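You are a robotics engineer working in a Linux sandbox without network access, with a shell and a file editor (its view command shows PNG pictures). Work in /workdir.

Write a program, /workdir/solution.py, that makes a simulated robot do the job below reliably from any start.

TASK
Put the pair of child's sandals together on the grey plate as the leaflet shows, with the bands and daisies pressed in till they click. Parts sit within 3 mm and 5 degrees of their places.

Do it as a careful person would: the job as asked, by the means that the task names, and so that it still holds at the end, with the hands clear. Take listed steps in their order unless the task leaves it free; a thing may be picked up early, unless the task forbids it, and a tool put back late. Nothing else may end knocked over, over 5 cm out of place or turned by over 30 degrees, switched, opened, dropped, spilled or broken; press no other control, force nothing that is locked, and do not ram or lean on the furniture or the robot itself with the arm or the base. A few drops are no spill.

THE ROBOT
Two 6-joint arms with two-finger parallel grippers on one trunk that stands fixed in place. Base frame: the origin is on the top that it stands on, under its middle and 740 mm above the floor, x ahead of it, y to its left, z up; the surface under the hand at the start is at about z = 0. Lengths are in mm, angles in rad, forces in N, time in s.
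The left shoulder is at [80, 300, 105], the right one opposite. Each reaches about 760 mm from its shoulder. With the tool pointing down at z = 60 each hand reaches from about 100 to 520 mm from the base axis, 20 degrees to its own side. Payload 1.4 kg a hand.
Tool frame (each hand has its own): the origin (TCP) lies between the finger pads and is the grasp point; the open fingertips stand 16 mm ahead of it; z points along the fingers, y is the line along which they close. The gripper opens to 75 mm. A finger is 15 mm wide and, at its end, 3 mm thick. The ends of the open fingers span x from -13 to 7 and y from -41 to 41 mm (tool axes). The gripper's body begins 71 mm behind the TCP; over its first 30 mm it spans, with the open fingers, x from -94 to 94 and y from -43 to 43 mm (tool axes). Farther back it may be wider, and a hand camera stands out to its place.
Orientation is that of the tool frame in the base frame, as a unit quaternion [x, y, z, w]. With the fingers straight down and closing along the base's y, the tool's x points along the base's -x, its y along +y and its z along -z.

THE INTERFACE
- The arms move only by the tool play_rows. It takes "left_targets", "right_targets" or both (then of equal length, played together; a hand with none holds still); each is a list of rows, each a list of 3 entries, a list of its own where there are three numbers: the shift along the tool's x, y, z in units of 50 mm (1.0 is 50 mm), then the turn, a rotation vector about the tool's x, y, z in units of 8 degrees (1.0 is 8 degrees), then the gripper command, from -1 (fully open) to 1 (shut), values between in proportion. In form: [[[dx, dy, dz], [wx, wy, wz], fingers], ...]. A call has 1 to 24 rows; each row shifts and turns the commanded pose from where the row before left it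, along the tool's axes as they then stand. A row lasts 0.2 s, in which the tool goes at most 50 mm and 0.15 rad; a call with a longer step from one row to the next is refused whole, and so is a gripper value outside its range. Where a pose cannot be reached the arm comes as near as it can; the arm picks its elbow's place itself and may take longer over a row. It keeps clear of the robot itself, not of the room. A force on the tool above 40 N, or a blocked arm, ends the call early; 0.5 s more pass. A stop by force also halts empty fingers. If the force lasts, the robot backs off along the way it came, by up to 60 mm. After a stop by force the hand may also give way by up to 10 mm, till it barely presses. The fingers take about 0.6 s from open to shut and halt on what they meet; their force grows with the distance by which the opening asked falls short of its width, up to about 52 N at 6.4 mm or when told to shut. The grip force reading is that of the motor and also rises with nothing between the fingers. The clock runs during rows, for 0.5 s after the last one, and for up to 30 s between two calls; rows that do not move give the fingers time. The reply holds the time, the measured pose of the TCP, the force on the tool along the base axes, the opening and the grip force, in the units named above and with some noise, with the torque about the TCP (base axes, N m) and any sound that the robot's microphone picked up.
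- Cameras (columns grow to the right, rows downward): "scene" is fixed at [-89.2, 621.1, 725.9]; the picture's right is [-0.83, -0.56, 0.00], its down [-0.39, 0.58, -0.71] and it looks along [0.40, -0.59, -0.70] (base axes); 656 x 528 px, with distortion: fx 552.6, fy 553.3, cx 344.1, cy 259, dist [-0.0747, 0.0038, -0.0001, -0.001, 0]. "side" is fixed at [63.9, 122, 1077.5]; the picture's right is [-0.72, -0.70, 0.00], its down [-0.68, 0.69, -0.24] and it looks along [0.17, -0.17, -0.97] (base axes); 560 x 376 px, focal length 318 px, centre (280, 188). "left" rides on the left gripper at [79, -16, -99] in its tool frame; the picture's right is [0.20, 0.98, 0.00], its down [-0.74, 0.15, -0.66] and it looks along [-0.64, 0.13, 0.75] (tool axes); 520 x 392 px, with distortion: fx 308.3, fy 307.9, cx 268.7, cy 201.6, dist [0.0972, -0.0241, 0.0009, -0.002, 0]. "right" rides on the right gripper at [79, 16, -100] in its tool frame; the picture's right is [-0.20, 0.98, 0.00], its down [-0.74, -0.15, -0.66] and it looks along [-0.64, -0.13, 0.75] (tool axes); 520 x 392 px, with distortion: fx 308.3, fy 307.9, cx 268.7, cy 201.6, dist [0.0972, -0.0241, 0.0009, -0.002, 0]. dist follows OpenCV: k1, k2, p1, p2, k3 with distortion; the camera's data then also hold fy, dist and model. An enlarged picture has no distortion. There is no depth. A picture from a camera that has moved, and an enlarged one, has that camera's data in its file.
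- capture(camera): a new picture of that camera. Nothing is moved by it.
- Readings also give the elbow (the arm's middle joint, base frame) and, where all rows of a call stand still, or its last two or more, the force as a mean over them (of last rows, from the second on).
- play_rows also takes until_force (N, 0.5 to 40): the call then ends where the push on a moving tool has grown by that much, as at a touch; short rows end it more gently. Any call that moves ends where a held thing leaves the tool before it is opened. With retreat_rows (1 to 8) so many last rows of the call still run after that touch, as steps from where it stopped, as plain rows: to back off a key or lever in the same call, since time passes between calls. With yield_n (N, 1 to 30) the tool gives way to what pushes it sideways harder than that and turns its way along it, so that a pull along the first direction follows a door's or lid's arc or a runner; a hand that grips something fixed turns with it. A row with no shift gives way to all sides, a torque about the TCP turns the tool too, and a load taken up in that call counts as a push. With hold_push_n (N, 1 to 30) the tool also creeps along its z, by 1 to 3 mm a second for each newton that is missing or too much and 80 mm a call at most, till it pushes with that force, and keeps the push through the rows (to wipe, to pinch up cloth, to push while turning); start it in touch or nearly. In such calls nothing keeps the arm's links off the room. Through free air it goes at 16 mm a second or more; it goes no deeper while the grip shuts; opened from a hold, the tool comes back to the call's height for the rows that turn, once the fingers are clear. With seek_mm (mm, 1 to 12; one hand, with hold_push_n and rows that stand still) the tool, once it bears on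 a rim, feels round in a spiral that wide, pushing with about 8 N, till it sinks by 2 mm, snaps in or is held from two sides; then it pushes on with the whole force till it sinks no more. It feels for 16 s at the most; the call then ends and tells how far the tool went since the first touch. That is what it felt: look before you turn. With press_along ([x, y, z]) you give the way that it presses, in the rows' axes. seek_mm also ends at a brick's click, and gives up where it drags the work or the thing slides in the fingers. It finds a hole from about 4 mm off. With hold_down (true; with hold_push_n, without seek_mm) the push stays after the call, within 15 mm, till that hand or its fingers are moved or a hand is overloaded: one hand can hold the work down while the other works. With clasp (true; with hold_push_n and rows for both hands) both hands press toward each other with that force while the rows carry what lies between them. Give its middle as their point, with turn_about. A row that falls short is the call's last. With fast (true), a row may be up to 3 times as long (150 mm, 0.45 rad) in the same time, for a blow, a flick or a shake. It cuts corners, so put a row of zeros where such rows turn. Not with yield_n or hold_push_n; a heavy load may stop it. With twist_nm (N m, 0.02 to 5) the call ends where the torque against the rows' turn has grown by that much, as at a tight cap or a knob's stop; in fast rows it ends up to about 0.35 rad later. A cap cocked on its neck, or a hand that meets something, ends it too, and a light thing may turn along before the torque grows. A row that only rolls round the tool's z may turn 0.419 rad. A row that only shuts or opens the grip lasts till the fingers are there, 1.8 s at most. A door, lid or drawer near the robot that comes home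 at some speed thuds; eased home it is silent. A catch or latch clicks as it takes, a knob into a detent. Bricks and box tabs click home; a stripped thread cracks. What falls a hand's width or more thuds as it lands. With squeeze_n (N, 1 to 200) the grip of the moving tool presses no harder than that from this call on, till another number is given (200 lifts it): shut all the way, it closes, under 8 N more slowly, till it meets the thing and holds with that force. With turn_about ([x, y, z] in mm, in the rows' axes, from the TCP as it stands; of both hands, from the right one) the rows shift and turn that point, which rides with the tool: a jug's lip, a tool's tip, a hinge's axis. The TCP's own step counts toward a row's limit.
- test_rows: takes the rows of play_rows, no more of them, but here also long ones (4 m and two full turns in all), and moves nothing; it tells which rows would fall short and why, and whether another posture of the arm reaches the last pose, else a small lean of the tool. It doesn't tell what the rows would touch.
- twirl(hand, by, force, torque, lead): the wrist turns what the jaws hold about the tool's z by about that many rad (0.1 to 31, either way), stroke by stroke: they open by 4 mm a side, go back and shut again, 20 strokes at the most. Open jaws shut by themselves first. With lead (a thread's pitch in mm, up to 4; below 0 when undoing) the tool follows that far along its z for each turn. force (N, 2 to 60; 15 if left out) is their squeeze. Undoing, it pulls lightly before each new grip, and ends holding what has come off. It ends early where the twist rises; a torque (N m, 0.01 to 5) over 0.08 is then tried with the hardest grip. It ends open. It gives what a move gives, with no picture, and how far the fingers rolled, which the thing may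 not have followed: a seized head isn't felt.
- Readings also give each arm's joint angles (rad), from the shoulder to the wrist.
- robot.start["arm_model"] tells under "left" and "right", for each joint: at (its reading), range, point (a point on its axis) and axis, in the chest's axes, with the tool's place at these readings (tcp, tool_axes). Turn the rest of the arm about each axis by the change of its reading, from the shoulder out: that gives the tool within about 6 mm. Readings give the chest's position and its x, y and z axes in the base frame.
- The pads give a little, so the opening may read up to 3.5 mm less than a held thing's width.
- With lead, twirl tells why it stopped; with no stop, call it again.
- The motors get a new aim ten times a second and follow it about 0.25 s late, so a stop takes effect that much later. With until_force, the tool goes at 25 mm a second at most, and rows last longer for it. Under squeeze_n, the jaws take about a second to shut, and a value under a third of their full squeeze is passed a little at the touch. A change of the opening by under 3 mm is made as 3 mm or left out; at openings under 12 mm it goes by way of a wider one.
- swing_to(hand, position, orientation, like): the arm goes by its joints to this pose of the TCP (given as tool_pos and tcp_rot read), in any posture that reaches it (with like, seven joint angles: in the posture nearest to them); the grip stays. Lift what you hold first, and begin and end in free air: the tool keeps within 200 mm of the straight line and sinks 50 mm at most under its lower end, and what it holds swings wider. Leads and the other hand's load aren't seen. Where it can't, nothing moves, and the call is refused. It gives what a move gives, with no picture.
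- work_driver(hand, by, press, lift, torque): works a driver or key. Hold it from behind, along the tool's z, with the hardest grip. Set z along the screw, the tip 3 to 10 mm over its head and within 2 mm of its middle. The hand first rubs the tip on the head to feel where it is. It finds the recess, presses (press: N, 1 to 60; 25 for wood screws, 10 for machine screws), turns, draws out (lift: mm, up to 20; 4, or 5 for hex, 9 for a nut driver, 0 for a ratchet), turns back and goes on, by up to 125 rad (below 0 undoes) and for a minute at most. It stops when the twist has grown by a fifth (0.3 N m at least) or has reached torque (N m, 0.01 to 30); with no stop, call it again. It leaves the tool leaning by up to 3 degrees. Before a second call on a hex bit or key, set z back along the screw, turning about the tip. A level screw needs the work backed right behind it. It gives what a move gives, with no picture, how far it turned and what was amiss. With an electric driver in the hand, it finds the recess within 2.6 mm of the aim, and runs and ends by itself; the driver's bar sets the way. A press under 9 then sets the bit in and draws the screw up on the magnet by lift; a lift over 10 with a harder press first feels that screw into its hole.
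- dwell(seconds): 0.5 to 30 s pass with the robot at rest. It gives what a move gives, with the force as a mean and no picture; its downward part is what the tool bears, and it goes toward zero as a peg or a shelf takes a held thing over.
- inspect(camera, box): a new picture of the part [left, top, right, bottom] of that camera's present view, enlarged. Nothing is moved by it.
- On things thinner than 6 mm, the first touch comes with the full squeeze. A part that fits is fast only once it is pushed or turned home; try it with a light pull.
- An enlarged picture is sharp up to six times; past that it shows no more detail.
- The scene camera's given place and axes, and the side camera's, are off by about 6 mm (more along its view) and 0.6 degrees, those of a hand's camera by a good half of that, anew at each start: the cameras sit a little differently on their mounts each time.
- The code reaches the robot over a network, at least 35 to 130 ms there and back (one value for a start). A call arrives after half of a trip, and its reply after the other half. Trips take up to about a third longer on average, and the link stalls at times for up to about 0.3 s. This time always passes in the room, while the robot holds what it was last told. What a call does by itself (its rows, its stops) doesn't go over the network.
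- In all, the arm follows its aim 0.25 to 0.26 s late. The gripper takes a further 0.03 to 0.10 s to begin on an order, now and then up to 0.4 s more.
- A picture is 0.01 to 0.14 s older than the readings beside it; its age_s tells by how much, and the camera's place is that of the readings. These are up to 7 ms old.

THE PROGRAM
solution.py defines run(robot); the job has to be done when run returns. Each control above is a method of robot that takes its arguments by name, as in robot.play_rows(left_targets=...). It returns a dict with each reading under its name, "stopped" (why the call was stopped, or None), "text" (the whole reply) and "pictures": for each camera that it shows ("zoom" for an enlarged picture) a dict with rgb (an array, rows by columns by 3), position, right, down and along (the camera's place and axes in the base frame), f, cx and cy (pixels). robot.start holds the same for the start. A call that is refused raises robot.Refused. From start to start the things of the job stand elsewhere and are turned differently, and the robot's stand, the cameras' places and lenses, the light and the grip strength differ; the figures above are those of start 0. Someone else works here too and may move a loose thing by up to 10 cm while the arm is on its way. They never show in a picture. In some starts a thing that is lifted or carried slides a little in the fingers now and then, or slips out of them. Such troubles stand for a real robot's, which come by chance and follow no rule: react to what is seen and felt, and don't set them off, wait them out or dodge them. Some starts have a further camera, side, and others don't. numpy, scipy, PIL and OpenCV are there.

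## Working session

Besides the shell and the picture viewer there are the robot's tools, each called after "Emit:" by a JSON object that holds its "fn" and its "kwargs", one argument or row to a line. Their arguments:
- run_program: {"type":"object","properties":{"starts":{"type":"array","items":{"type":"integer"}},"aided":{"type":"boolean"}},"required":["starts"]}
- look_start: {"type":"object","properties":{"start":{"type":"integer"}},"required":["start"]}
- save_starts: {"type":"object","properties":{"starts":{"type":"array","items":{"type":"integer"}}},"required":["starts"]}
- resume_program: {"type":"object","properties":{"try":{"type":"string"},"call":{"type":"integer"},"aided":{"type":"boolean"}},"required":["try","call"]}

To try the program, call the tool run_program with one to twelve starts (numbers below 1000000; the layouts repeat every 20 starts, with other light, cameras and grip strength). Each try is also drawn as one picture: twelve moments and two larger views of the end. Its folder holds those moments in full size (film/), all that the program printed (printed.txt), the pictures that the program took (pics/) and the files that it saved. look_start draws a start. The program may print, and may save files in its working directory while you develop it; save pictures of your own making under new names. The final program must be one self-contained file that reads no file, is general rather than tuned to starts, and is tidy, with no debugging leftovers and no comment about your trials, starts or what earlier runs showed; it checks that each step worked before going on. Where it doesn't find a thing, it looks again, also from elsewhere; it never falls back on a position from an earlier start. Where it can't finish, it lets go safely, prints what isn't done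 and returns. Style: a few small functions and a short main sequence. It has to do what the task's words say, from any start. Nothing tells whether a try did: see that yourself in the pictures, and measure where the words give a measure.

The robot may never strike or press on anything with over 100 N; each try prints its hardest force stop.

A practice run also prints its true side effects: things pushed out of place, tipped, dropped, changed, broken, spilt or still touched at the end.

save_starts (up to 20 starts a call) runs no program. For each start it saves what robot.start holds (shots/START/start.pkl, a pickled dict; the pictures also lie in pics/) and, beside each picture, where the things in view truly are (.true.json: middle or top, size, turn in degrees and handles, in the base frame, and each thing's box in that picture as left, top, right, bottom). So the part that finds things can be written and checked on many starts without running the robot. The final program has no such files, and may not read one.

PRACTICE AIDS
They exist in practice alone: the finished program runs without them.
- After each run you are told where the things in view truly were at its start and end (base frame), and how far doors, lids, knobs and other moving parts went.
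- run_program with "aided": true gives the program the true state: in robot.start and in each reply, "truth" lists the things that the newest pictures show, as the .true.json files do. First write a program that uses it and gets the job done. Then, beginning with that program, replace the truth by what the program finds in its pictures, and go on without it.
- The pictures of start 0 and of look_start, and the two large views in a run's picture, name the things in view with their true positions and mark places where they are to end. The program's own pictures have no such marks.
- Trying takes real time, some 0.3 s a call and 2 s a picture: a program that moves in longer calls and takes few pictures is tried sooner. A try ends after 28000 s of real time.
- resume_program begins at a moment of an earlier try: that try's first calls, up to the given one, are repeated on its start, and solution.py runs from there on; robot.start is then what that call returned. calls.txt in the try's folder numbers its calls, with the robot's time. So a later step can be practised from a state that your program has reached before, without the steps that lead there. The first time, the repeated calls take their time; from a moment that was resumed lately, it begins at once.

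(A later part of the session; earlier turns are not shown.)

```bash
cd /workdir; sed -n '/checkpoint/,$p' runs/044_start45/printed.txt | awk '/daisy/{f=1} f' | cut -c1-230 | head -170
```

```text
== checkpoint 848 (12, 'daisy', 'left') t=1032
[849] pick daisy left right [0. 0. 3.] 22.9 tilt 2.0 at [ 342.   67.   13.    2.    0. -109.] skew [0. 0. 0.] cost 0.0
[852] way right 2
[853]  refine 137 daisy 0.98/118 [0.8, -1.0, -0.5, -1.1, 1.5, -0.0]
[856]  refine 138 daisy 0.99/120 [0.6, -0.3, -0.1, -0.1, 0.4, -0.1]
[858] closed in [ 0.25 -0.63 -0.36  0.   -0.07  0.06] None
[860] grip right width 22.9 for 22.9 force 29.4
[863]  refine 139 daisy 0.72/60 [-0.6, -0.0, 0.2, -1.0, 0.7, -0.1]
[868] way left 2
[870]  refine 140 daisy 0.73/60 [-0.4, 0.7, -0.1, 0.5, 0.3, 0.0] | footbed 1.00/22 [-0.3, 1.5, -0.9, 0.2, -0.1, -0.4] | instep 0.86/48  | middle 0.92/89  | toe 0.99/136 
[870]    miss [-0.8 -0.9 28.3 -0.7 -0.7  0.7] 1.2
[874]  refine 141 daisy 0.83/67 [0.1, 0.4, -0.2, 0.4, -0.1, -0.1] | footbed 1.00/13 [-0.5, 0.8, -0.2, 0.1, -0.2, 0.2] | instep 0.78/39  | middle 0.92/122  | toe 1.00/137 
[874]    miss [-0.8  0.4 15.2 -0.4  0.2 -0.1] 0.9
[878]  refine 142 daisy 0.83/69 [0.4, -0.3, 0.2, -0.4, 0.2, 0.5] | footbed 1.00/17 [0.8, 0.0, -0.1, -0.1, -0.1, 0.0] | instep 0.88/45  | middle 0.92/143  | toe 1.00/128 
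[878]    miss [ 0.4  0.5  9.9  0.  -0.4  0.4] 0.7
[882] in None None
[882]    miss [ 1.4  1.1 -0.8  0.3  0.3  0. ] 1.8
[884]  refine 143 daisy 0.71/73 [-0.2, 0.8, 0.1, -0.2, -0.4, -0.2] | footbed 1.00/17 [-0.2, -0.8, -1.0, -0.2, 0.1, -0.1] | instep 0.91/50  | middle 0.91/155  | toe 1.00/89 
[884]    miss [ 0.2  0.2  0.6  0.8  0.5 -0.1] 0.3
[889]  refine 144 daisy 0.97/151 [-0.4, 0.4, 1.6, -0.1, 0.8, 1.5] | footbed 1.00/22 [-0.5, 0.4, 1.1, 0.0, -0.1, -0.0] | instep 0.85/40  | middle 0.94/135  | toe 0.99/113 
[889]    miss [ 0.1  0.3  0.9  0.1 -0.1  1.5] 0.3
[891] way left 2
[896]  refine 145 daisy 0.98/119 [0.6, -1.1, -0.3, 0.5, 0.2, -0.1] | footbed 1.00/36 [0.1, -1.0, 0.3, 0.1, 0.2, -0.4] | instep 0.00/0  | middle 1.00/91  | toe 0.97/39 
[899]  refine 146 daisy 0.98/112 [-0.2, -0.1, 0.5, 0.1, 0.0, 0.0] | footbed 0.94/33 [-0.1, -0.4, 0.6, 0.1, -0.0, 0.0] | instep 0.00/0  | middle 0.99/90  | toe 0.96/54 
[901] over [ 0.27 -0.41  1.73  0.18 -0.26 -0.1 ] [-0.4, 0.7, 2.3]
[902] HEARD snap
[902] press right [0.28 0.25 1.  ] 0.0 20 stopped in row 15 snap [-1.7  -1.23 -2.74  0.88 -0.74 -0.09] [-3.7, -3.9, 1.8]
[905]  refine 147 daisy 0.97/117 [-0.0, -0.7, -0.9, -0.2, -0.1, -0.1] | footbed 1.00/36 [0.2, -0.4, -0.3, -0.0, 0.1, 0.1] | instep 0.00/0  | middle 1.00/91  | toe 1.00/45 
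[905]    miss [-0.1 -0.2 -0.   0.2  0.3  1.6] 0.2
== checkpoint 904 (13, 'daisy', 'right') t=1096
[905] pick daisy right right [0. 0. 3.] 22.9 tilt 1.0 at [ 386. -295.   20.   37.  176.   -1.] skew [0. 0. 0.] cost 0.0
[909]  refine 148 daisy 0.78/43 [-3.8, -0.0, -1.1, -1.2, -0.4, -3.4]
[912]  refine 149 daisy 0.69/41 [-0.4, -0.6, -0.0, -0.8, -1.9, -1.3]
[912]  refine 150 daisy 0.88/56 [-0.0, -0.1, 0.0, -0.3, -1.0, 0.4]
[914]   closing [0.44 0.39 1.56 0.39 0.08 0.12]
[916] closed in [-0.38 -0.37 -0.33 -0.15  0.11 -0.07] None
[918] grip right width 23.5 for 22.9 force 29.5
[921]  refine 151 daisy 0.39/15 [-0.5, -1.7, -1.3, 0.3, -8.2, 0.4]
[921]  refine 152 daisy 0.81/34 [0.0, -0.1, -0.1, -0.1, -0.2, 0.1]
[921] hand over [0. 0. 3.] 22.9 [359. -70. 156.  37. 107. 126.]
[923] way right 2
[928]  refine 153 daisy 0.63/19 [-0.4, -0.4, 0.5, 0.2, -0.4, 0.2]
[931] TROUBLE it is not where it should be None
[942]  refine 154 daisy 0.58/66 [1.0, 0.1, -0.6, 0.6, -0.4, 0.8]
[942] hand over [0. 0. 3.] 22.9 [359. -70. 156.  37. 107. 126.]
[949]  refine 155 daisy 0.59/22 [-0.7, -0.7, 1.1, 0.0, -0.0, -0.4]
[949]  refine 156 daisy 0.68/23 [0.1, 0.1, -0.1, -0.0, 0.1, 0.1]
[953]  refine 157 daisy 0.50/12 [0.0, 0.0, 0.1, -0.1, 0.2, -0.3]
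[956] TROUBLE it is not where it should be None
[967]  refine 158 daisy 0.60/67 [1.1, 1.6, -2.1, 0.3, 0.0, 0.1]
[967] hand over [0. 0. 3.] 22.9 [359. -70. 156.  37. 107. 126.]
[974]  refine 159 daisy 0.58/22 [-0.8, -0.9, 1.4, -0.2, -0.3, -0.4]
[974]  refine 160 daisy 0.61/22 [0.1, 0.1, -0.2, -0.1, 0.1, -0.1]
[978]  refine 161 daisy 0.52/12 [0.0, 0.1, -0.1, -0.1, 0.2, -0.0]
[981] TROUBLE it is not where it should be None
[992]  refine 162 daisy 0.62/69 [1.0, 1.3, -1.8, 0.5, -0.2, 0.4]
[992] hand over [0. 0. 3.] 22.9 [359. -70. 156.  37. 107. 126.]
[1001]  refine 163 daisy 0.69/24 [-0.7, -0.8, 1.2, -0.2, 0.0, -0.5]
[1005]  refine 164 daisy 0.50/12 [0.0, -0.1, 0.1, -0.3, 0.2, -0.2]
[1008] TROUBLE it is not where it should be None
[1019]  refine 165 daisy 0.62/71 [0.8, 1.1, -1.4, 0.3, -0.2, 0.2]
[1019] hand over [0. 0. 3.] 22.9 [359. -70. 156.  37. 107. 126.]
[1026]  refine 166 daisy 0.65/24 [-0.7, -0.8, 1.3, -0.1, -0.3, -0.6]
[1030]  refine 167 daisy 0.52/12 [-0.0, -0.1, 0.1, -0.1, 0.0, 0.3]
[1033] TROUBLE it is not where it should be None
[1044]  refine 168 daisy 0.64/72 [0.5, 0.5, -0.7, 0.6, -0.2, 0.2]
[1044] hand over [0. 0. 3.] 22.9 [359. -70. 156.  37. 107. 126.]
[1053]  refine 169 daisy 0.73/30 [-0.7, -0.8, 1.1, -0.2, 0.1, -0.4]
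[1057]  refine 170 daisy 0.67/18 [0.0, 0.0, 0.1, -0.1, 0.0, -0.4]
[1060] TROUBLE it is not where it should be None
[1071]  refine 171 daisy 0.65/79 [0.5, 0.9, -1.1, 0.4, -0.2, 0.1]
[1071] hand over [0. 0. 3.] 22.9 [359. -70. 156.  37. 107. 126.]
[1078]  refine 172 daisy 0.72/29 [-0.7, -0.7, 1.1, -0.1, -0.2, -0.4]
[1082]  refine 173 daisy 0.63/17 [0.0, -0.1, 0.1, 0.1, 0.0, 0.0]
[1085] TROUBLE it is not where it should be None
[1096]  refine 174 daisy 0.63/74 [0.5, 0.4, -0.6, 0.4, -0.2, 0.0]
[1096] hand over [0. 0. 3.] 22.9 [359. -70. 156.  37. 107. 126.]
[1105]  refine 175 daisy 0.71/27 [-0.4, -0.4, 0.7, 0.1, -0.0, -0.1]
[1109]  refine 176 daisy 0.68/19 [-0.0, -0.1, 0.1, -0.1, 0.0, 0.0]
[1112] TROUBLE it is not where it should be None
[1123]  refine 177 daisy 0.67/64 [0.7, 0.4, -0.9, 0.1, -0.3, -0.3]
[1123] hand over [0. 0. 3.] 22.9 [359. -70. 156.  37. 107. 126.]
[1130]  refine 178 daisy 0.73/30 [-0.8, -0.4, 0.9, 0.3, -0.2, -0.1]
[1134]  refine 179 daisy 0.68/19 [-0.1, -0.1, 0.1, -0.0, -0.0, 0.1]
[1134]  refine 180 daisy 0.69/20 [-0.0, -0.0, 0.0, 0.0, 0.0, 0.2]
[1136] closed in [-0.6  -0.19 -0.76  0.05  0.08 -0.13] None
[1138] grip left width 22.7 for 22.9 force 28.3
[1143]  refine 181 daisy 0.15/15 [2.6, 0.4, -1.3, 0.7, -1.2, -2.1]
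[1143] TROUBLE it is not where it should be None
[1154]  refine 182 daisy 0.26/9 [0.6, 0.8, 2.8, -0.2, -0.2, -3.8]
[1154] put down [219. 303.  13.  24. -21. 100.]
[1159] way left 2
[1175] pick daisy right left [0. 0. 3.] 22.9 tilt 17.0 at [218. 302.  10. -14.  -4. -76.] skew [0. 0. 0.] cost 0.3
[1181]  refine 183 daisy 0.76/96 [-0.5, -0.3, -0.0, 12.0, -5.4, -0.6]
[1184]  refine 184 daisy 0.73/95 [0.3, -0.6, -0.6, 0.2, -0.2, 0.0]
[1186]   closing [-1.2  -0.05  0.53 -0.06 -0.18  0.27]
[1188] closed in [-0.04 -0.28  0.56 -0.04 -0.12  0.33] None
[1190] grip left width 22.7 for 22.9 force 29.2
[1193]  refine 185 daisy 0.50/44 [0.4, 0.4, -0.1, -0.0, -0.3, 0.1]
[1199]  refine 186 daisy 0.83/49 [0.2, -1.2, -0.1, -0.2, 0.0, -0.3] | footbed 1.00/28 [0.1, 2.2, 0.2, 0.0, -0.2, -0.3] | instep 0.00/0  | middle 0.83/40  | toe 0.99/183 
[1199]    miss [-2.5 -0.7 29.3 -0.3 -0.   0.6] 2.6
[1203]  refine 187 daisy 0.62/52 [0.4, -0.0, -0.1, -0.3, 0.1, 0.0] | footbed 1.00/33 [0.3, -0.0, 0.3, -0.0, -0.1, -0.0] | instep 0.00/0  | middle 0.85/61  | toe 0.96/193 
[1203]    miss [-1.  -1.6 12.6 -0.1 -0.5  0.3] 1.9
[1207]  refine 188 daisy 0.62/54 [0.1, 0.1, 0.1, -0.2, -0.2, 0.0] | footbed 0.97/33 [0.1, 0.2, 0.1, 0.0, -0.1, -0.0] | instep 0.00/0  | middle 0.91/68  | toe 0.98/163 
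[1207]    miss [-0.4 -0.5  8.5  0.2  0.   0.2] 0.6
[1211] in None None
[1211]    miss [-0.1  0.1  0.2 -0.1  0.3 -0.3] 0.2
[1213]  refine 189 daisy 0.58/61 [-0.4, -0.5, 0.6, 0.1, 0.0, 0.0] | footbed 1.00/38 [-0.2, -0.4, -0.3, 0.1, 0.1, 0.1] | instep 1.00/9  | middle 0.94/83  | toe 0.97/137 
[1213]    miss [ 0.3  0.3  1.3 -0.1  0.3 -0.4] 0.4
[1218]  refine 190 daisy 0.77/199 [0.6, -0.5, 0.9, -0.1, 0.4, 0.1] | footbed 0.95/38 [0.5, 0.2, 0.4, -0.0, -0.1, -0.1] | instep 0.83/10  | middle 0.92/90  | toe 0.98/167 
[1218]    miss [-0.   0.9  1.6 -0.  -0.1 -0.2] 0.9
[1226]  refine 191 daisy 0.72/87 [0.4, -0.6, -0.1, 0.3, -0.1, -0.0] | footbed 0.97/38 [-0.2, -0.6, -0.9, 0.0, 0.2, 0.7] | instep 0.00/0  | middle 0.98/83  | toe 1.00/40 
[1229]  refine 192 daisy 0.78/96 [-0.0, -0.0, 0.1, -0.1, -0.1, 0.0] | footbed 0.95/37 [0.1, 0.2, -0.0, -0.1, -0.0, -0.1] | instep 0.00/0  | middle 1.00/86  | toe 1.00/40 
[1231] over [-0.28  0.6   0.22 -0.06 -0.   -0.03] [0.7, -0.6, 1.1]
[1232] press right [0.35 0.19 1.  ] 0.0 20 stopped in row 11 None [ 0.56 -0.15  0.78  0.44 -1.42 -0.13] [-3.4, -2.3, 4.1]
[1235]  refine 193 daisy 0.76/92 [0.6, -0.0, 0.1, 0.1, 0.2, 0.1] | footbed 0.97/37 [-0.7, -0.2, -0.3, -0.0, 0.2, -0.0] | instep 0.00/0  | middle 0.97/84  | toe 1.00/40 
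[1238]  refine 194 daisy 0.77/93 [0.2, -0.2, -0.0, 0.1, 0.1, -0.0] | footbed 0.95/36 [0.3, -0.1, 0.3, -0.1, -0.0, -0.1] | instep 0.00/0  | middle 0.97/83  | toe 1.00/37 
[1240] over [ 0.45  0.41  2.39  0.05 -0.17 -0.19] [-0.2, 1.2, 1.7]
[1241] press right [0.35 0.19 1.  ] 0.0 22 stopped in row 15 None [ 1.18  0.11  0.89  0.78 -1.46 -0.2 ] [-3.8, -2.7, 3.6]
[1244]  refine 195 daisy 0.78/97 [1.1, 0.1, 0.2, -0.1, 0.0, 0.6] | footbed 0.95/37 [0.2, -0.4, -0.2, 0.0, 0.1, 0.0] | instep 0.00/0  | middle 0.98/85  | toe 1.00/39 
[1247]  refine 196 daisy 0.78/93 [0.4, 0.0, 0.0, 0.0, -0.1, 0.2] | footbed 1.00/38 [0.5, -0.3, 0.3, -0.1, -0.1, -0.1] | instep 0.00/0  | middle 0.98/85  | toe 1.00/36 
[1249] over [-1.59 -1.23 -1.04 -0.12  0.53  0.15] [-4.3, -1.2, -1.5]
[1250] press right [0.35 0.19 1.  ] 0.4 25 stopped in row 15 None [ 2.61  0.38 -0.62  0.64 -2.02  0.23] [-1.0, -1.1, 6.4]
[1253]  refine 197 daisy 0.78/97 [1.6, 0.0, 0.1, -0.2, -0.0, 2.0] | footbed 0.97/37 [-0.5, 0.4, -0.3, 0.0, 0.2, -0.1] | instep 0.00/0  | middle 0.98/83  | toe 1.00/36 
[1256]  refine 198 daisy 0.78/88 [0.3, -0.3, -0.3, -0.0, 0.1, 0.4] | footbed 1.00/37 [0.3, -0.9, 0.3, -0.1, -0.0, -0.1] | instep 0.00/0  | middle 0.98/81  | toe 1.00/36 
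[1258] over [-0.13 -0.81 -0.68 -0.1   0.16 -0.11] [0.2, 0.1, 2.5]
[1260] press right [0.35 0.19 1.  ] 0.0 28 None None [  9.32  -0.81 -23.08   0.35  -5.47   0.52] [7.1, 1.0, 3.4]
[1263]  refine 199 daisy 0.17/21 [-1.2, -0.5, -1.0, -1.1, 0.3, 0.2] | footbed 1.00/35 [-1.4, -0.1, -0.4, 0.1, 0.1, 0.3] | instep 0.00/0  | middle 0.97/71  | toe 0.80/47 
[1263] TROUBLE it is not where it should be None
[1274] pick daisy right right [0. 0. 3.] 22.9 tilt 3.0 at [ 352. -127.   42.   25. -150.  -10.] skew [0. 0. 0.] cost 0.3
[1278]  refine 200 daisy 0.27/9 [1.7, 1.0, -1.6, -2.1, 0.4, 0.6]
[1278]  refine 201 daisy 1.00/21 [-0.6, 0.2, 0.7, 1.1, -2.7, 0.4]
[1280]  refine 202 daisy 1.00/9 [-0.4, -0.9, -0.5, 0.4, -1.7, -0.2]
[1283] TROUBLE it is not where it should be None
Stopped: the right daisy could not be set in: it is not where it should be. Not done: right daisy
.                                                                                                                                                                                                                                     
clicks 7 troubles 12 errors 0 heard []
```

```bash
cd /workdir; sed -n '/checkpoint/,$p' runs/044_start46/printed.txt | awk '/checkpoint.*daisy/{f=1} f' | cut -c1-230 | head -130
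```

```text
== checkpoint 785 (12, 'daisy', 'left') t=888
[786] pick daisy left left [0. 0. 3.] 22.9 tilt 17.0 at [ 465.  200.   14.    3.   -0. -149.] skew [0. 0. 0.] cost 0.0
[792]  refine 132 daisy 0.99/126 [-2.2, 0.8, 0.1, -0.2, 2.1, -0.0]
[795]  refine 133 daisy 0.98/125 [0.0, 0.3, -0.3, -0.3, 0.0, 0.1]
[797] closed in [-0.62  0.31  0.14  0.06  0.22  0.1 ] None
[799] grip left width 22.8 for 22.9 force 27.4
[802]  refine 134 daisy 0.84/64 [0.7, -0.1, -0.1, 0.4, -0.4, -0.7]
[809]  refine 135 daisy 0.84/82 [-0.3, -0.9, -0.6, -0.7, -0.4, -0.2] | footbed 1.00/12 [-0.3, 0.2, -0.3, -0.1, -0.5, -0.0] | instep 1.00/12  | middle 0.92/45  | toe 0.96/184 
[809]    miss [-2.   2.2 31.4  0.8  0.4  0.3] 3.1
[813]  refine 136 daisy 0.88/91 [-0.4, 0.0, 0.6, 0.4, -0.0, 0.1] | footbed 0.96/25 [-0.2, -0.0, -0.2, -0.0, -0.0, -0.1] | instep 1.00/35  | middle 0.89/98  | toe 0.94/187 
[813]    miss [ 0.5 -0.4 15.  -0.6 -0.   0.2] 0.7
[817]  refine 137 daisy 0.87/95 [0.2, -0.6, -0.7, 0.1, -0.2, 0.2] | footbed 0.97/29 [0.6, 0.3, 0.3, -0.0, -0.1, 0.1] | instep 1.00/42  | middle 0.91/115  | toe 0.93/166 
[817]    miss [ 0.1 -0.3  7.5 -0.4  0.1  0.4] 0.3
[820] in stopped in row 3  None
[820]    miss [ 1.2 -1.8  4.1 -0.1  0.1  0. ] 2.2
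[822]  refine 138 daisy 0.87/90 [-0.3, -0.1, 0.4, -0.1, 0.3, -0.1] | footbed 0.83/19 [-0.1, -0.0, -0.4, -0.0, 0.0, -0.0] | instep 0.94/46  | middle 0.91/127  | toe 0.92/160 
[822]    miss [ 1.4 -1.7  5.  -0.1 -0.2 -0.1] 2.3
[826]  refine 139 daisy 0.88/92 [0.4, -0.2, -0.5, -0.2, -0.2, -0.1] | footbed 1.00/25 [0.3, -0.2, 0.2, 0.0, -0.0, -0.1] | instep 1.00/35  | middle 0.90/101  | toe 0.95/194 
[826]    miss [ 2.  -2.5 16.7  0.1 -0.1 -0.1] 3.2
[830]  refine 140 daisy 0.87/90 [-0.2, 0.8, 0.7, 0.1, 0.2, 0.1] | footbed 0.95/19 [-0.7, -0.5, -0.1, -0.0, 0.1, -0.0] | instep 0.98/42  | middle 0.88/113  | toe 0.96/168 
[830]    miss [ 1.2 -1.6  9.2 -0.7 -0.8 -0. ] 2.1
[832]    miss [-1.2 -0.8  8.2 -0.2 -0.1  0.1] 1.5
[836] in None None
[836]    miss [ 0.3 -0.9  0.5  0.1  0.1  0.2] 0.9
[838]  refine 141 daisy 0.87/89 [0.2, -0.1, 0.3, -0.0, -0.1, 0.1] | footbed 1.00/20 [0.0, 0.7, -0.4, 0.0, 0.0, 0.1] | instep 0.92/46  | middle 0.90/130  | toe 0.94/152 
[838]    miss [ 0.  -0.   1.2  0.1  0.2  0.2] 0.0
[843]  refine 142 daisy 0.93/224 [0.3, -0.5, 0.7, 0.0, -0.0, 0.4] | footbed 0.97/31 [0.4, -0.4, 0.8, 0.0, -0.1, -0.0] | instep 0.94/46  | middle 0.91/132  | toe 0.94/170 
[843]    miss [0.1 0.1 1.  0.1 0.2 0.6] 0.1
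[850]  refine 143 daisy 0.97/121 [0.3, -0.0, 0.6, -0.1, 0.2, 0.1] | footbed 1.00/39 [0.1, -0.2, 0.3, 0.0, 0.2, -0.1] | instep 0.00/0  | middle 0.97/83  | toe 1.00/39 
[853]  refine 144 daisy 0.96/113 [0.0, 0.6, -0.0, 0.0, 0.2, -0.0] | footbed 1.00/38 [0.2, 0.4, -0.1, 0.0, 0.0, 0.1] | instep 0.00/0  | middle 0.96/82  | toe 1.00/37 
[855] over [-0.16 -1.01 -1.02 -0.1  -0.01 -0.27] [6.3, -3.7, 1.3]
[856] HEARD snap
[856] press left [ 0.3  -0.19  1.  ] 0.0 20 stopped in row 18 snap [-0.86  0.77 -2.79 -1.66 -2.3  -0.11] [-4.3, 3.4, 2.1]
[859]  refine 145 daisy 0.98/123 [0.2, 0.8, -0.7, 0.0, -0.1, 0.1] | footbed 1.00/39 [0.2, 0.5, 0.1, 0.0, 0.0, 0.1] | instep 0.00/0  | middle 0.94/82  | toe 1.00/37 
[859]    miss [ 0.1 -0.5  0.7  0.3  0.1  0.6] 0.5
== checkpoint 858 (13, 'daisy', 'right') t=963
[859] pick daisy right right [0. 0. 3.] 22.9 tilt 1.0 at [ 444. -238.   26.  155.   90.    1.] skew [0. 0. 0.] cost 0.0
[865]  refine 146 daisy 1.00/57 [0.9, -0.4, 0.1, -0.1, 0.5, -0.1]
[868]  refine 147 daisy 0.93/55 [0.2, 0.2, -0.3, -0.5, 0.2, -0.3]
[870]   closing [-0.42 -1.86 -0.72 -0.36  0.15 -0.07]
[872] closed in [-0.19 -0.4  -0.31 -0.13  0.1  -0.07] None
[874] grip right width 22.8 for 22.9 force 27.9
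[877]  refine 148 daisy 0.76/26 [0.1, 2.0, -0.4, -1.3, 1.0, 1.0]
[877] hand over [0. 0. 3.] 22.9 [251.  50. 193. -15. 105.  92.]
[884]  refine 149 daisy 0.47/25 [-0.3, -1.4, -0.6, -4.2, 3.8, -1.3]
[888]  refine 150 daisy 0.55/23 [0.2, 0.1, 0.1, -0.1, 1.2, -0.2]
[888]  refine 151 daisy 0.65/24 [0.0, 0.2, 0.1, -0.7, 0.5, -0.4]
[890] closed in [-0.6  -0.28 -0.12 -0.17  0.13 -0.16] None
[892] grip left width 29.5 for 22.9 force 25.4
[893] HEARD thud
[897]  refine 152 daisy 0.11/8 [-0.3, -0.3, -0.7, -3.1, 2.1, -1.3]
[897] TROUBLE it is not where it should be None
[914] pick daisy right right [0. 0. 3.] 22.9 tilt 31.0 at [282.  37.  37. -13. -13. 100.] skew [0. 0. 0.] cost 0.3
[919] way right 2
[920]  refine 153 daisy 0.55/71 [-0.1, 0.6, -1.6, -0.8, 13.1, -0.4]
[920]  refine 154 daisy 0.76/99 [-0.1, 0.0, -0.1, -0.1, -0.0, -0.1]
[923]  refine 155 daisy 0.76/96 [1.0, 0.3, 0.8, 0.2, 0.2, 0.0]
[925] closed in [ 0.51 -0.47  0.21 -0.19 -0.04 -0.29] None
[927] grip right width 22.8 for 22.9 force 27.9
[930]  refine 156 daisy 0.62/55 [0.8, 0.2, -1.1, -0.3, -1.1, 0.0]
[932] way right 2
[936]  refine 157 daisy 0.65/74 [-1.0, 0.8, 0.2, -0.2, 0.5, 0.2] | footbed 0.92/12 [-0.8, 0.3, -0.5, 0.1, -0.0, -0.4] | instep 0.00/0  | middle 0.98/60  | toe 0.99/164 
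[936]    miss [-2.1 -0.4 33.2  0.4  0.3  0.2] 2.2
[940]  refine 158 daisy 0.66/75 [0.2, -0.0, -0.4, -0.1, 0.1, -0.0] | footbed 1.00/37 [-0.4, 0.9, 0.4, -0.0, -0.0, -0.0] | instep 0.06/1  | middle 0.96/113  | toe 0.99/185 
[940]    miss [-1.7  0.5 14.7  0.4  0.1 -0.1] 1.8
[944]  refine 159 daisy 0.63/70 [-0.1, 0.2, 0.4, 0.0, -0.1, -0.2] | footbed 1.00/41 [-0.4, 0.3, 0.1, 0.0, 0.1, -0.0] | instep 0.10/2  | middle 0.95/122  | toe 0.98/157 
[944]    miss [-0.1 -0.2 10.3 -0.   0.2 -0.3] 0.3
[948] in None None
[948]    miss [-0.4  1.4 -0.1 -0.1 -0.1  0.1] 1.5
[950]  refine 160 daisy 0.66/73 [-0.6, 1.3, 0.8, 0.3, -0.0, 0.1] | footbed 0.92/44 [-0.6, 0.0, -0.6, -0.0, 0.2, 0.1] | instep 0.53/9  | middle 0.95/140  | toe 0.97/141 
[950]    miss [ 0.8  1.1  1.5 -0.4 -0.2  0.1] 1.3
[955]  refine 161 daisy 0.73/189 [1.1, 0.7, 1.3, -0.6, -0.2, -0.3] | footbed 0.94/59 [0.6, 0.3, 0.8, 0.1, -0.1, 0.0] | instep 0.35/6  | middle 0.94/147  | toe 0.96/143 
[955]    miss [ 0.9  0.3  1.9 -0.1  0.4 -0.2] 1.0
[962]  refine 162 daisy 0.79/97 [0.8, -0.9, -0.3, 0.5, 0.2, 0.4] | footbed 1.00/38 [-0.2, -1.3, -0.4, 0.1, 0.3, 0.5] | instep 0.00/0  | middle 0.94/78  | toe 0.97/35 
[965]  refine 163 daisy 0.77/91 [0.5, 0.1, 0.4, 0.1, 0.0, 0.0] | footbed 1.00/38 [0.5, 0.1, 0.7, -0.1, 0.1, -0.1] | instep 0.00/0  | middle 0.96/82  | toe 1.00/36 
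[967] over [ 0.17  0.43 -1.29  0.06 -0.15 -0.06] [3.0, 2.0, 2.3]
[968] press right [0.24 0.16 1.  ] 0.0 20 stopped in row 14 None [ 0.61  0.99  1.65  1.54 -2.32  0.04] [-4.6, -3.4, 2.3]
[971]  refine 164 daisy 0.79/99 [1.0, -0.7, -0.2, 0.2, -0.1, 0.1] | footbed 1.00/38 [0.6, -1.1, 0.0, 0.0, 0.1, -0.1] | instep 0.00/0  | middle 0.95/78  | toe 1.00/37 
[974]  refine 165 daisy 0.76/88 [0.0, -0.1, 0.1, -0.2, -0.2, 0.1] | footbed 1.00/38 [0.1, -0.2, -0.1, -0.0, -0.0, 0.0] | instep 0.00/0  | middle 0.95/79  | toe 1.00/36 
[976] over [-0.1   0.18  0.63  0.14 -0.15  0.03] [5.0, 3.8, 1.1]
[977] press right [0.24 0.16 1.  ] 0.0 22 stopped in row 17 None [ 0.69 -0.22  1.84  1.75 -2.55 -0.11] [-5.7, -3.4, 2.0]
[980]  refine 166 daisy 0.78/100 [0.7, -0.1, -0.0, -0.0, 0.2, 0.4] | footbed 1.00/37 [-0.6, -0.1, -0.5, 0.0, 0.1, 0.0] | instep 0.00/0  | middle 0.95/78  | toe 1.00/36 
[983]  refine 167 daisy 0.76/90 [0.4, 0.1, 0.1, 0.1, -0.0, 0.0] | footbed 1.00/37 [0.4, -0.1, 0.6, -0.1, -0.0, -0.1] | instep 0.00/0  | middle 0.94/78  | toe 1.00/34 
[985] over [-0.82  0.28 -0.2   0.05  0.07 -0.12] [0.2, -0.7, -1.2]
[986] press right [0.24 0.16 1.  ] 0.0 25 stopped in row 20 None [ 0.95  0.7   0.45  2.06 -2.86 -0.13] [-1.6, -1.1, 8.0]
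[989]  refine 168 daisy 0.79/99 [1.1, 0.4, 0.3, -0.1, -0.1, 1.3] | footbed 1.00/38 [-0.0, 0.1, -0.3, 0.0, 0.0, 0.1] | instep 0.00/0  | middle 0.96/80  | toe 1.00/36 
[992]  refine 169 daisy 0.77/90 [0.2, 0.2, 0.2, -0.0, -0.0, 0.3] | footbed 0.97/37 [0.3, -0.3, 0.5, -0.1, -0.1, -0.0] | instep 0.00/0  | middle 0.93/76  | toe 1.00/33 
[994] over [-0.   -0.29  1.89 -0.03 -0.07 -0.04] [2.7, 1.9, 1.5]
[996] press right [0.24 0.16 1.  ] 0.0 28 None None [ 11.26  -0.47 -21.95   0.98  -5.01  -0.23] [4.4, 1.6, 2.5]
[999]  refine 170 daisy 0.14/17 [-0.2, -0.3, -1.5, -1.0, -0.8, -1.6] | footbed 0.61/22 [-1.5, 0.5, -0.4, -0.1, -0.1, 0.2] | instep 0.00/0  | middle 0.95/76  | toe 1.00/34 
[999] TROUBLE it is not where it should be None
[1020] pick daisy right right [0. 0. 3.] 22.9 tilt 29.0 at [ 198. -341.   78.   14.    5.  -50.] skew [0. 0. 0.] cost 0.0
[1026]  refine 171 daisy 0.03/4 [-0.0, -0.8, 1.0, -0.1, -0.5, 0.2]
[1029] TROUBLE it is not where it should be None
[1119] TROUBLE it is nowhere to be seen None
[1212] TROUBLE it is nowhere to be seen None
[1305] TROUBLE it is nowhere to be seen None
[1398] TROUBLE it is nowhere to be seen None
[1491] TROUBLE it is nowhere to be seen None
[1584] TROUBLE it is nowhere to be seen None
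[1677] TROUBLE it is nowhere to be seen None
[1770] TROUBLE it is nowhere to be seen None
[1863] TROUBLE it is nowhere to be seen None
[1956] TROUBLE it is nowhere to be seen None
[2049] TROUBLE it is nowhere to be seen None
[2142] TROUBLE it is nowhere to be seen None
[2235] TROUBLE it is nowhere to be seen None
[2328] TROUBLE it is nowhere to be seen None
[2421] TROUBLE it is nowhere to be seen None
[2514] TROUBLE it is nowhere to be seen None
Stopped: the right daisy could not be set in: it is nowhere to be seen. Not done: right daisy
.                                                                                                                                                                                                                                     
clicks 7 troubles 19 errors 0 heard [(893, 'thud')]
```

```bash
cd /workdir; cat src/b_shapes.py | sed -n '120,219p'; cat src/e_robot.py; cat mo.py mp.py
```

```text
def peg_places(kind, side):
    """The two pegs of a band in the frame of the sole."""
    first = ARCHES[kind][0]
    return HOLES[first:first + 2] * (1, SIDE[side])


def arch(kind, side, n=25):
    """The middle line of a band's arch and the outward normals along it."""
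    _, across, middle, rise = ARCHES[kind]
    span = np.diff(peg_places(kind, side), axis=0)[0]
    angles = np.linspace(-1, 1, n) * np.arccos((2 - middle) / rise)
    y, z = across * np.sin(angles), middle + rise * np.cos(angles)
    normals = unit(np.c_[0 * y, np.sin(angles) / across, np.cos(angles) / rise])
    return np.c_[y * span[0] / span[1], y, z], normals


def band_shape(kind, side):
    line, normals = arch(kind, side)
    section = rectangle(-1, 1, -1, 1) * (BAND_WIDTH / 2, BAND_WALL / 2)
    pegs = peg_places(kind, side) - peg_places(kind, side).mean(0)
    pieces = [np.array([[p + (u, 0, 0) + v * normal for u, v in section] for p, normal in zip(line, normals)])]
    pieces += [prism(rectangle(-8, 8, -3.7, 3.7) + peg, 0, 2.5) for peg in pegs]
    if kind == 'toe':
        pieces.append(prism(rectangle(-5.9, 5.9, -5.9, 5.9), line[:, 2].max(), SOCKET_TOP))
    leather = Shape(pieces, 2)
    pieces += [spindle(peg, [(.6, -PEG_LENGTH), (2, 3.5 - PEG_LENGTH), (2, 0)]) for peg in pegs]
    shape = Shape(pieces, 2, [(COLOURS[kind], leather.edges())], [(0, 0, SOCKET_TOP, 2)] * (kind == 'toe'), at_height(pegs, -PEG_LENGTH))
    shape.coloured = leather
    return shape


def daisy_shape():
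    angles = np.linspace(-1.28, 1.28, 8)[:-1]
    petal = np.c_[PETAL[0] + PETAL[1] * np.cos(angles), PETAL[1] * np.sin(angles)]
    outline = np.vstack([petal @ turn('z', (k + .5) * np.pi / 3)[:2, :2].T for k in range(6)])
    flower = prism(outline, 0, DAISY_THICKNESS)
    eye = spindle((0, 0), [(4.5, DAISY_THICKNESS), (4, DAISY_THICKNESS + 1.5)])
    petals, rim = Shape([flower], 2), Shape([eye], 1.5).edges()
    rims = [('white', slab_rim(outline, DAISY_THICKNESS, 2)), ('plain', petals.edges()), ('eye', rim)]
    shape = Shape([flower, eye, spindle((0, 0), [(.8, -DAISY_PEG), (2, -3.5), (2, 0)])], 2, rims, marks=[(0, 0, -DAISY_PEG)])
    shape.coloured = petals
    return shape


def plate_shape():
    slab = prism(rectangle(-117.2, 117.2, -99.1, 99.1), -PLATE_TOP, 0)
    prints = np.vstack([painted_rim((OUTLINE + (0, SOLE_OFFSET)) * (1, s), 0, 4) for s in (1, -1)])
    pins = [spindle((pin + (0, SOLE_OFFSET)) * (1, s), [(3.7, 0), (3.5, 4), (1, 8)]) for pin in PINS for s in (1, -1)]
    shape = Shape([slab] + pins, 4, [('dark', prints), ('grey', Shape([slab], 6).edges())])
    return shape


def board_shape(side):
    """A parts board with its rails and holders, in the frame of the cork platform that lies on it."""
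    blocks = [(-108, 192, -154, 156, 8), (120, 133, -56, -43, 21)]
    blocks += [(169, 188, y0, y1, 22) for y0, y1 in ((80, 138), (-30, 41), (-144, -66))]
    blocks += [(x, x + 9, y - half, y + half, RAIL_TOP) for y in (-100, 0, 100) for x, half in ((-74, 16), (41, 25))]
    return Shape([prism(rectangle(*block[:4]) * (1, SIDE[side]), -RAIL_TOP, block[4] - RAIL_TOP) for block in blocks], 4)


def leaflet_shape():
    sheet = apply(turn('y', -60 * DEGREE), prism(rectangle(0, 297, -210, 210), -2, 0))
    shape = Shape([sheet], 4)
    shape.rims = [('pale', shape.edges()[::3])]
    return shape


def finger_rings(sign, opening=0.):
    """A finger as sections across the tool's z."""
    return np.array([at_height(np.array([(front, thin), (back, thick), (back, 0), (front, 0)]) * (1, sign), z)
                     for z, front, back, thin, thick in FINGER]) + (0, sign * opening * .507, 0)


def finger_shape(sign):
    shape = Shape([finger_rings(sign)[:3]], 1)
    edges = shape.edges()
    shape.rims = [('dark', edges[edges[:, 0, 2] > -3])]
    return shape


def gripper_pieces(side, opening):
    """The corners of the convex pieces of a gripper: the fingers, their guide, the motor and the camera."""
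    def box(*ranges):
        return np.array(list(itertools.product(*ranges)), float)

    y = -16 * SIDE[side]
    fingers = [np.vstack(finger_rings(sign, opening)[part]) for sign in (1, -1) for part in ([0, 1, 2], [2, 3], [3, 4, 5])]
    return fingers + [box((-100, 11), (-43, 43), (-63, -92)), box((-100, -8), (-37, 37), (-92, -185)),
                      box((-10, 90), (y - 14, y + 14), (-112, -145)), box((68, 108), (y - 18, y + 18), (-90, -130))]


def make_shapes():
    shapes = {'plate': plate_shape(), 'leaflet': leaflet_shape(), 1: finger_shape(1), -1: finger_shape(-1)}
    for side in SIDE:
        shapes.update({(kind, side): sole_shape(kind, side) for kind in THICKNESS})
        shapes.update({(kind, side): band_shape(kind, side) for kind in ARCHES})
        shapes.update({('daisy', side): daisy_shape(), ('board', side): board_shape(side)})
    return shapes


# ---------------------------------------------------------------- moving and looking

DEAD_BAND = np.array([.5, 3, 1.2, 6.2, 7, 7]) / 1000
OUT_OF_REACH = 'a place is out of reach'


class Trouble(Exception):
    """A step that did not work."""


def other(side):
    return 'left' if side == 'right' else 'right'


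def angles_read(reply, side):
    return np.array(reply[side + '_joint angles'])[[0, 1, 3, 4, 5, 6]]


def between(A, B, n):
    """Poses on the straight way from A to B, without A."""
    way, shares = six(inv(A) @ B), np.arange(1, n + 1) / n
    return np.array([A @ nudge(way * share) for share in shares])


def rows_needed(poses, step):
    moves = np.array([six(T) for T in inv(poses[:-1]) @ poses[1:]])
    return int(len(moves) * max(length(moves[:, :3]).max() / step, length(moves[:, 3:]).max() / .14)) + 1


def lag_after(lag, commands):
    """How far each joint's command lies ahead of its reading, held back by friction, after it followed these commands."""
    commands = np.nan_to_num(commands)
    for step in np.diff(commands, axis=0):
        lag = np.clip(lag + step, -DEAD_BAND, DEAD_BAND)
    return lag + .33 * np.clip(commands[-1] - lag, -.015, .015)


class Rig:
    """The robot and its latest readings. It is given true poses and joint angles, not those that its motors read."""

    def __init__(self, robot):
        self.robot, self.postures = robot, {}
        self.lenses = {side: robot.start['pictures'][side] for side in SIDE}
        self.arms = {side: Arm(side, inv(links(side, angles_read(robot.start, side))[-1]) @ camera_pose(lens))
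                     for side, lens in self.lenses.items()}
        self.fingers, self.balance = dict.fromkeys(SIDE, -1.), dict.fromkeys(SIDE, 1.)
        self.lag, self.clicks = dict.fromkeys(SIDE, np.zeros(6)), 0
        self.read(robot.start)

    def listen(self, reply):
        self.clicks += any(sound in str(reply.get('heard')) for sound in ('snap', 'click'))
        return reply

    def read(self, reply):
        self.reply, self.postures = self.listen(reply), dict(self.postures)
        for side, arm in self.arms.items():
            q, opening, before = angles_read(reply, side), reply[side + '_grip_width'], self.postures.get(side)
            if not before or abs(q - before.q).max() > .0015 or abs(opening - before.opening) > .5:
                self.postures[side] = Posture(arm, q, opening, before)

    def tool(self, side):
        return self.postures[side].tool()

    def opening(self, side):
        return self.reply[side + '_grip_width']

    def reading_for(self, side, angles):
        return angles - self.arms[side].bend(angles) - self.postures[side].play.value

    def commanded(self, side):
        return angles_read(self.reply, side) + self.lag[side]

    def play(self, side, poses, **options):
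        """Plays rows from the commanded pose through the poses, and tells why the robot stopped, if it did."""
        poses = np.array([links(side, self.commanded(side))[-1], *poses])
        moves = [six(T) for T in inv(poses[:-1]) @ poses[1:]]
        rows = [[list(move[:3] / 50), list(move[3:] / DEGREE / 8), self.fingers[side]] for move in moves]
        for first in range(0, len(rows), 24):
            self.read(self.robot.play_rows(**{side + '_targets': rows[first:first + 24]}, **options))
            if self.reply['stopped']:
                self.lag[side] = np.zeros(6)
                return self.reply['stopped']
        self.stay(side)
        self.lag[side] = lag_after(self.lag[side], inverse(side, poses) - angles_read(self.reply, side))
        return None

    def swing(self, side, path):
        """Moves by the joints through a list of joint angles."""
        corners, way = [self.commanded(side)] + [self.reading_for(side, angles) for angles in path], []
        for a, b in zip(corners, corners[1:]):
            way += list(np.linspace(a, b, rows_needed(links(side, np.linspace(a, b, 9))[-1], 45) + 1)[1:])
        return self.play(side, links(side, np.array(way))[-1])

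    def go(self, side, T, step=15, **options):
        """Moves a tool straight to a pose as far as it reaches, by so many mm a row at most, and tells why it fell short."""
        way = self.arms[side].angles(between(self.tool(side), T, 10))
        reached = np.flatnonzero(self.arms[side].slack(way) > 0)
        if not len(reached):
            return OUT_OF_REACH
        now, aim = angles_read(self.reply, side), self.reading_for(side, way[reached[-1]])
        lead = np.where(abs(aim - now) > .0015, DEAD_BAND * np.sign(aim - now), self.lag[side])
        ends = links(side, np.array([self.commanded(side), aim + lead]))[-1]
        return self.play(side, between(*ends, rows_needed(ends, step)), **options) or (OUT_OF_REACH if reached[-1] < 9 else None)

    def stay(self, side, **options):
        self.read(self.robot.play_rows(**{side + '_targets': [[[0, 0, 0], [0, 0, 0], self.fingers[side]]]}, **options))

    def set_fingers(self, side, opening, **options):
        self.fingers[side] = float(np.clip(1 - opening / 37.5, -1, 1))
        self.stay(side, **options)
        if not opening:
            self.stay(side)

    def look(self, side, points=None):
        """A picture of a hand's camera, enlarged around the points if some are given."""
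        if points is None:
            reply = self.robot.capture(camera=side)
        else:
            lens = self.lenses[side]
            size = np.array(lens['rgb'].shape[1::-1])
            local = apply(inv(self.tool(side) @ self.arms[side].mount.T), points)
            uv = np.clip(local[:, :2] / local[:, 2:].clip(10) * lens['f'] + (lens['cx'], lens['cy']), 0, size)
            half = size / 2 * np.clip(((np.ptp(uv, axis=0) + 24) / size).max(), .25, 1)
            middle = np.clip((uv.min(0) + uv.max(0)) / 2, half, size - half)
            reply = self.robot.inspect(camera=side, box=[int(round(v)) for v in (*(middle - half), *(middle + half))])
        return View(next(iter(self.listen(reply)['pictures'].values())), side, self.postures, self.balance[side])
import cv2,numpy as np,sys
run=sys.argv[1];I=[cv2.imread(f'/workdir/runs/{run}/r{int(n):03d}.jpg') for n in sys.argv[2:]]
T=[]
for n,i in zip(sys.argv[2:],I):
    for k in range(i.shape[1]//520):
        t=i[:,520*k:520*k+520].copy();cv2.putText(t,n,(5,20),0,.7,(0,255,255),2);T.append(t)
c=4 if len(T)>6 else 3 if len(T) in(3,5) else 2
T+=[T[0]*0]*(-len(T)%c)
cv2.imwrite('/workdir/pics/m.png',np.vstack([np.hstack(T[i:i+c]) for i in range(0,len(T),c)]))
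import cv2,numpy as np,sys,glob
run=glob.glob(f'/workdir/runs/{sys.argv[1]}*')[0]
T=[]
for n in sys.argv[2:]:
    f=glob.glob(f'{run}/pics/{int(n):03d}_*.png')[0];t=cv2.resize(cv2.imread(f),(520,392));cv2.putText(t,n,(5,20),0,.7,(0,255,255),2);T.append(t)
c=3 if len(T)>4 or len(T)==3 else 2
T+=[T[0]*0]*(-len(T)%c)
cv2.imwrite('/workdir/pics/m.png',np.vstack([np.hstack(T[i:i+c]) for i in range(0,len(T),c)]))
```

```bash
cd /workdir; python mo.py 044_start45 183 184 186 190 191 199; cp pics/m.png pics/m1.png; python mo.py 044_start46 152 153 154 161 162 170; cp pics/m.png pics/m2.png
```

```text
(no output)
```

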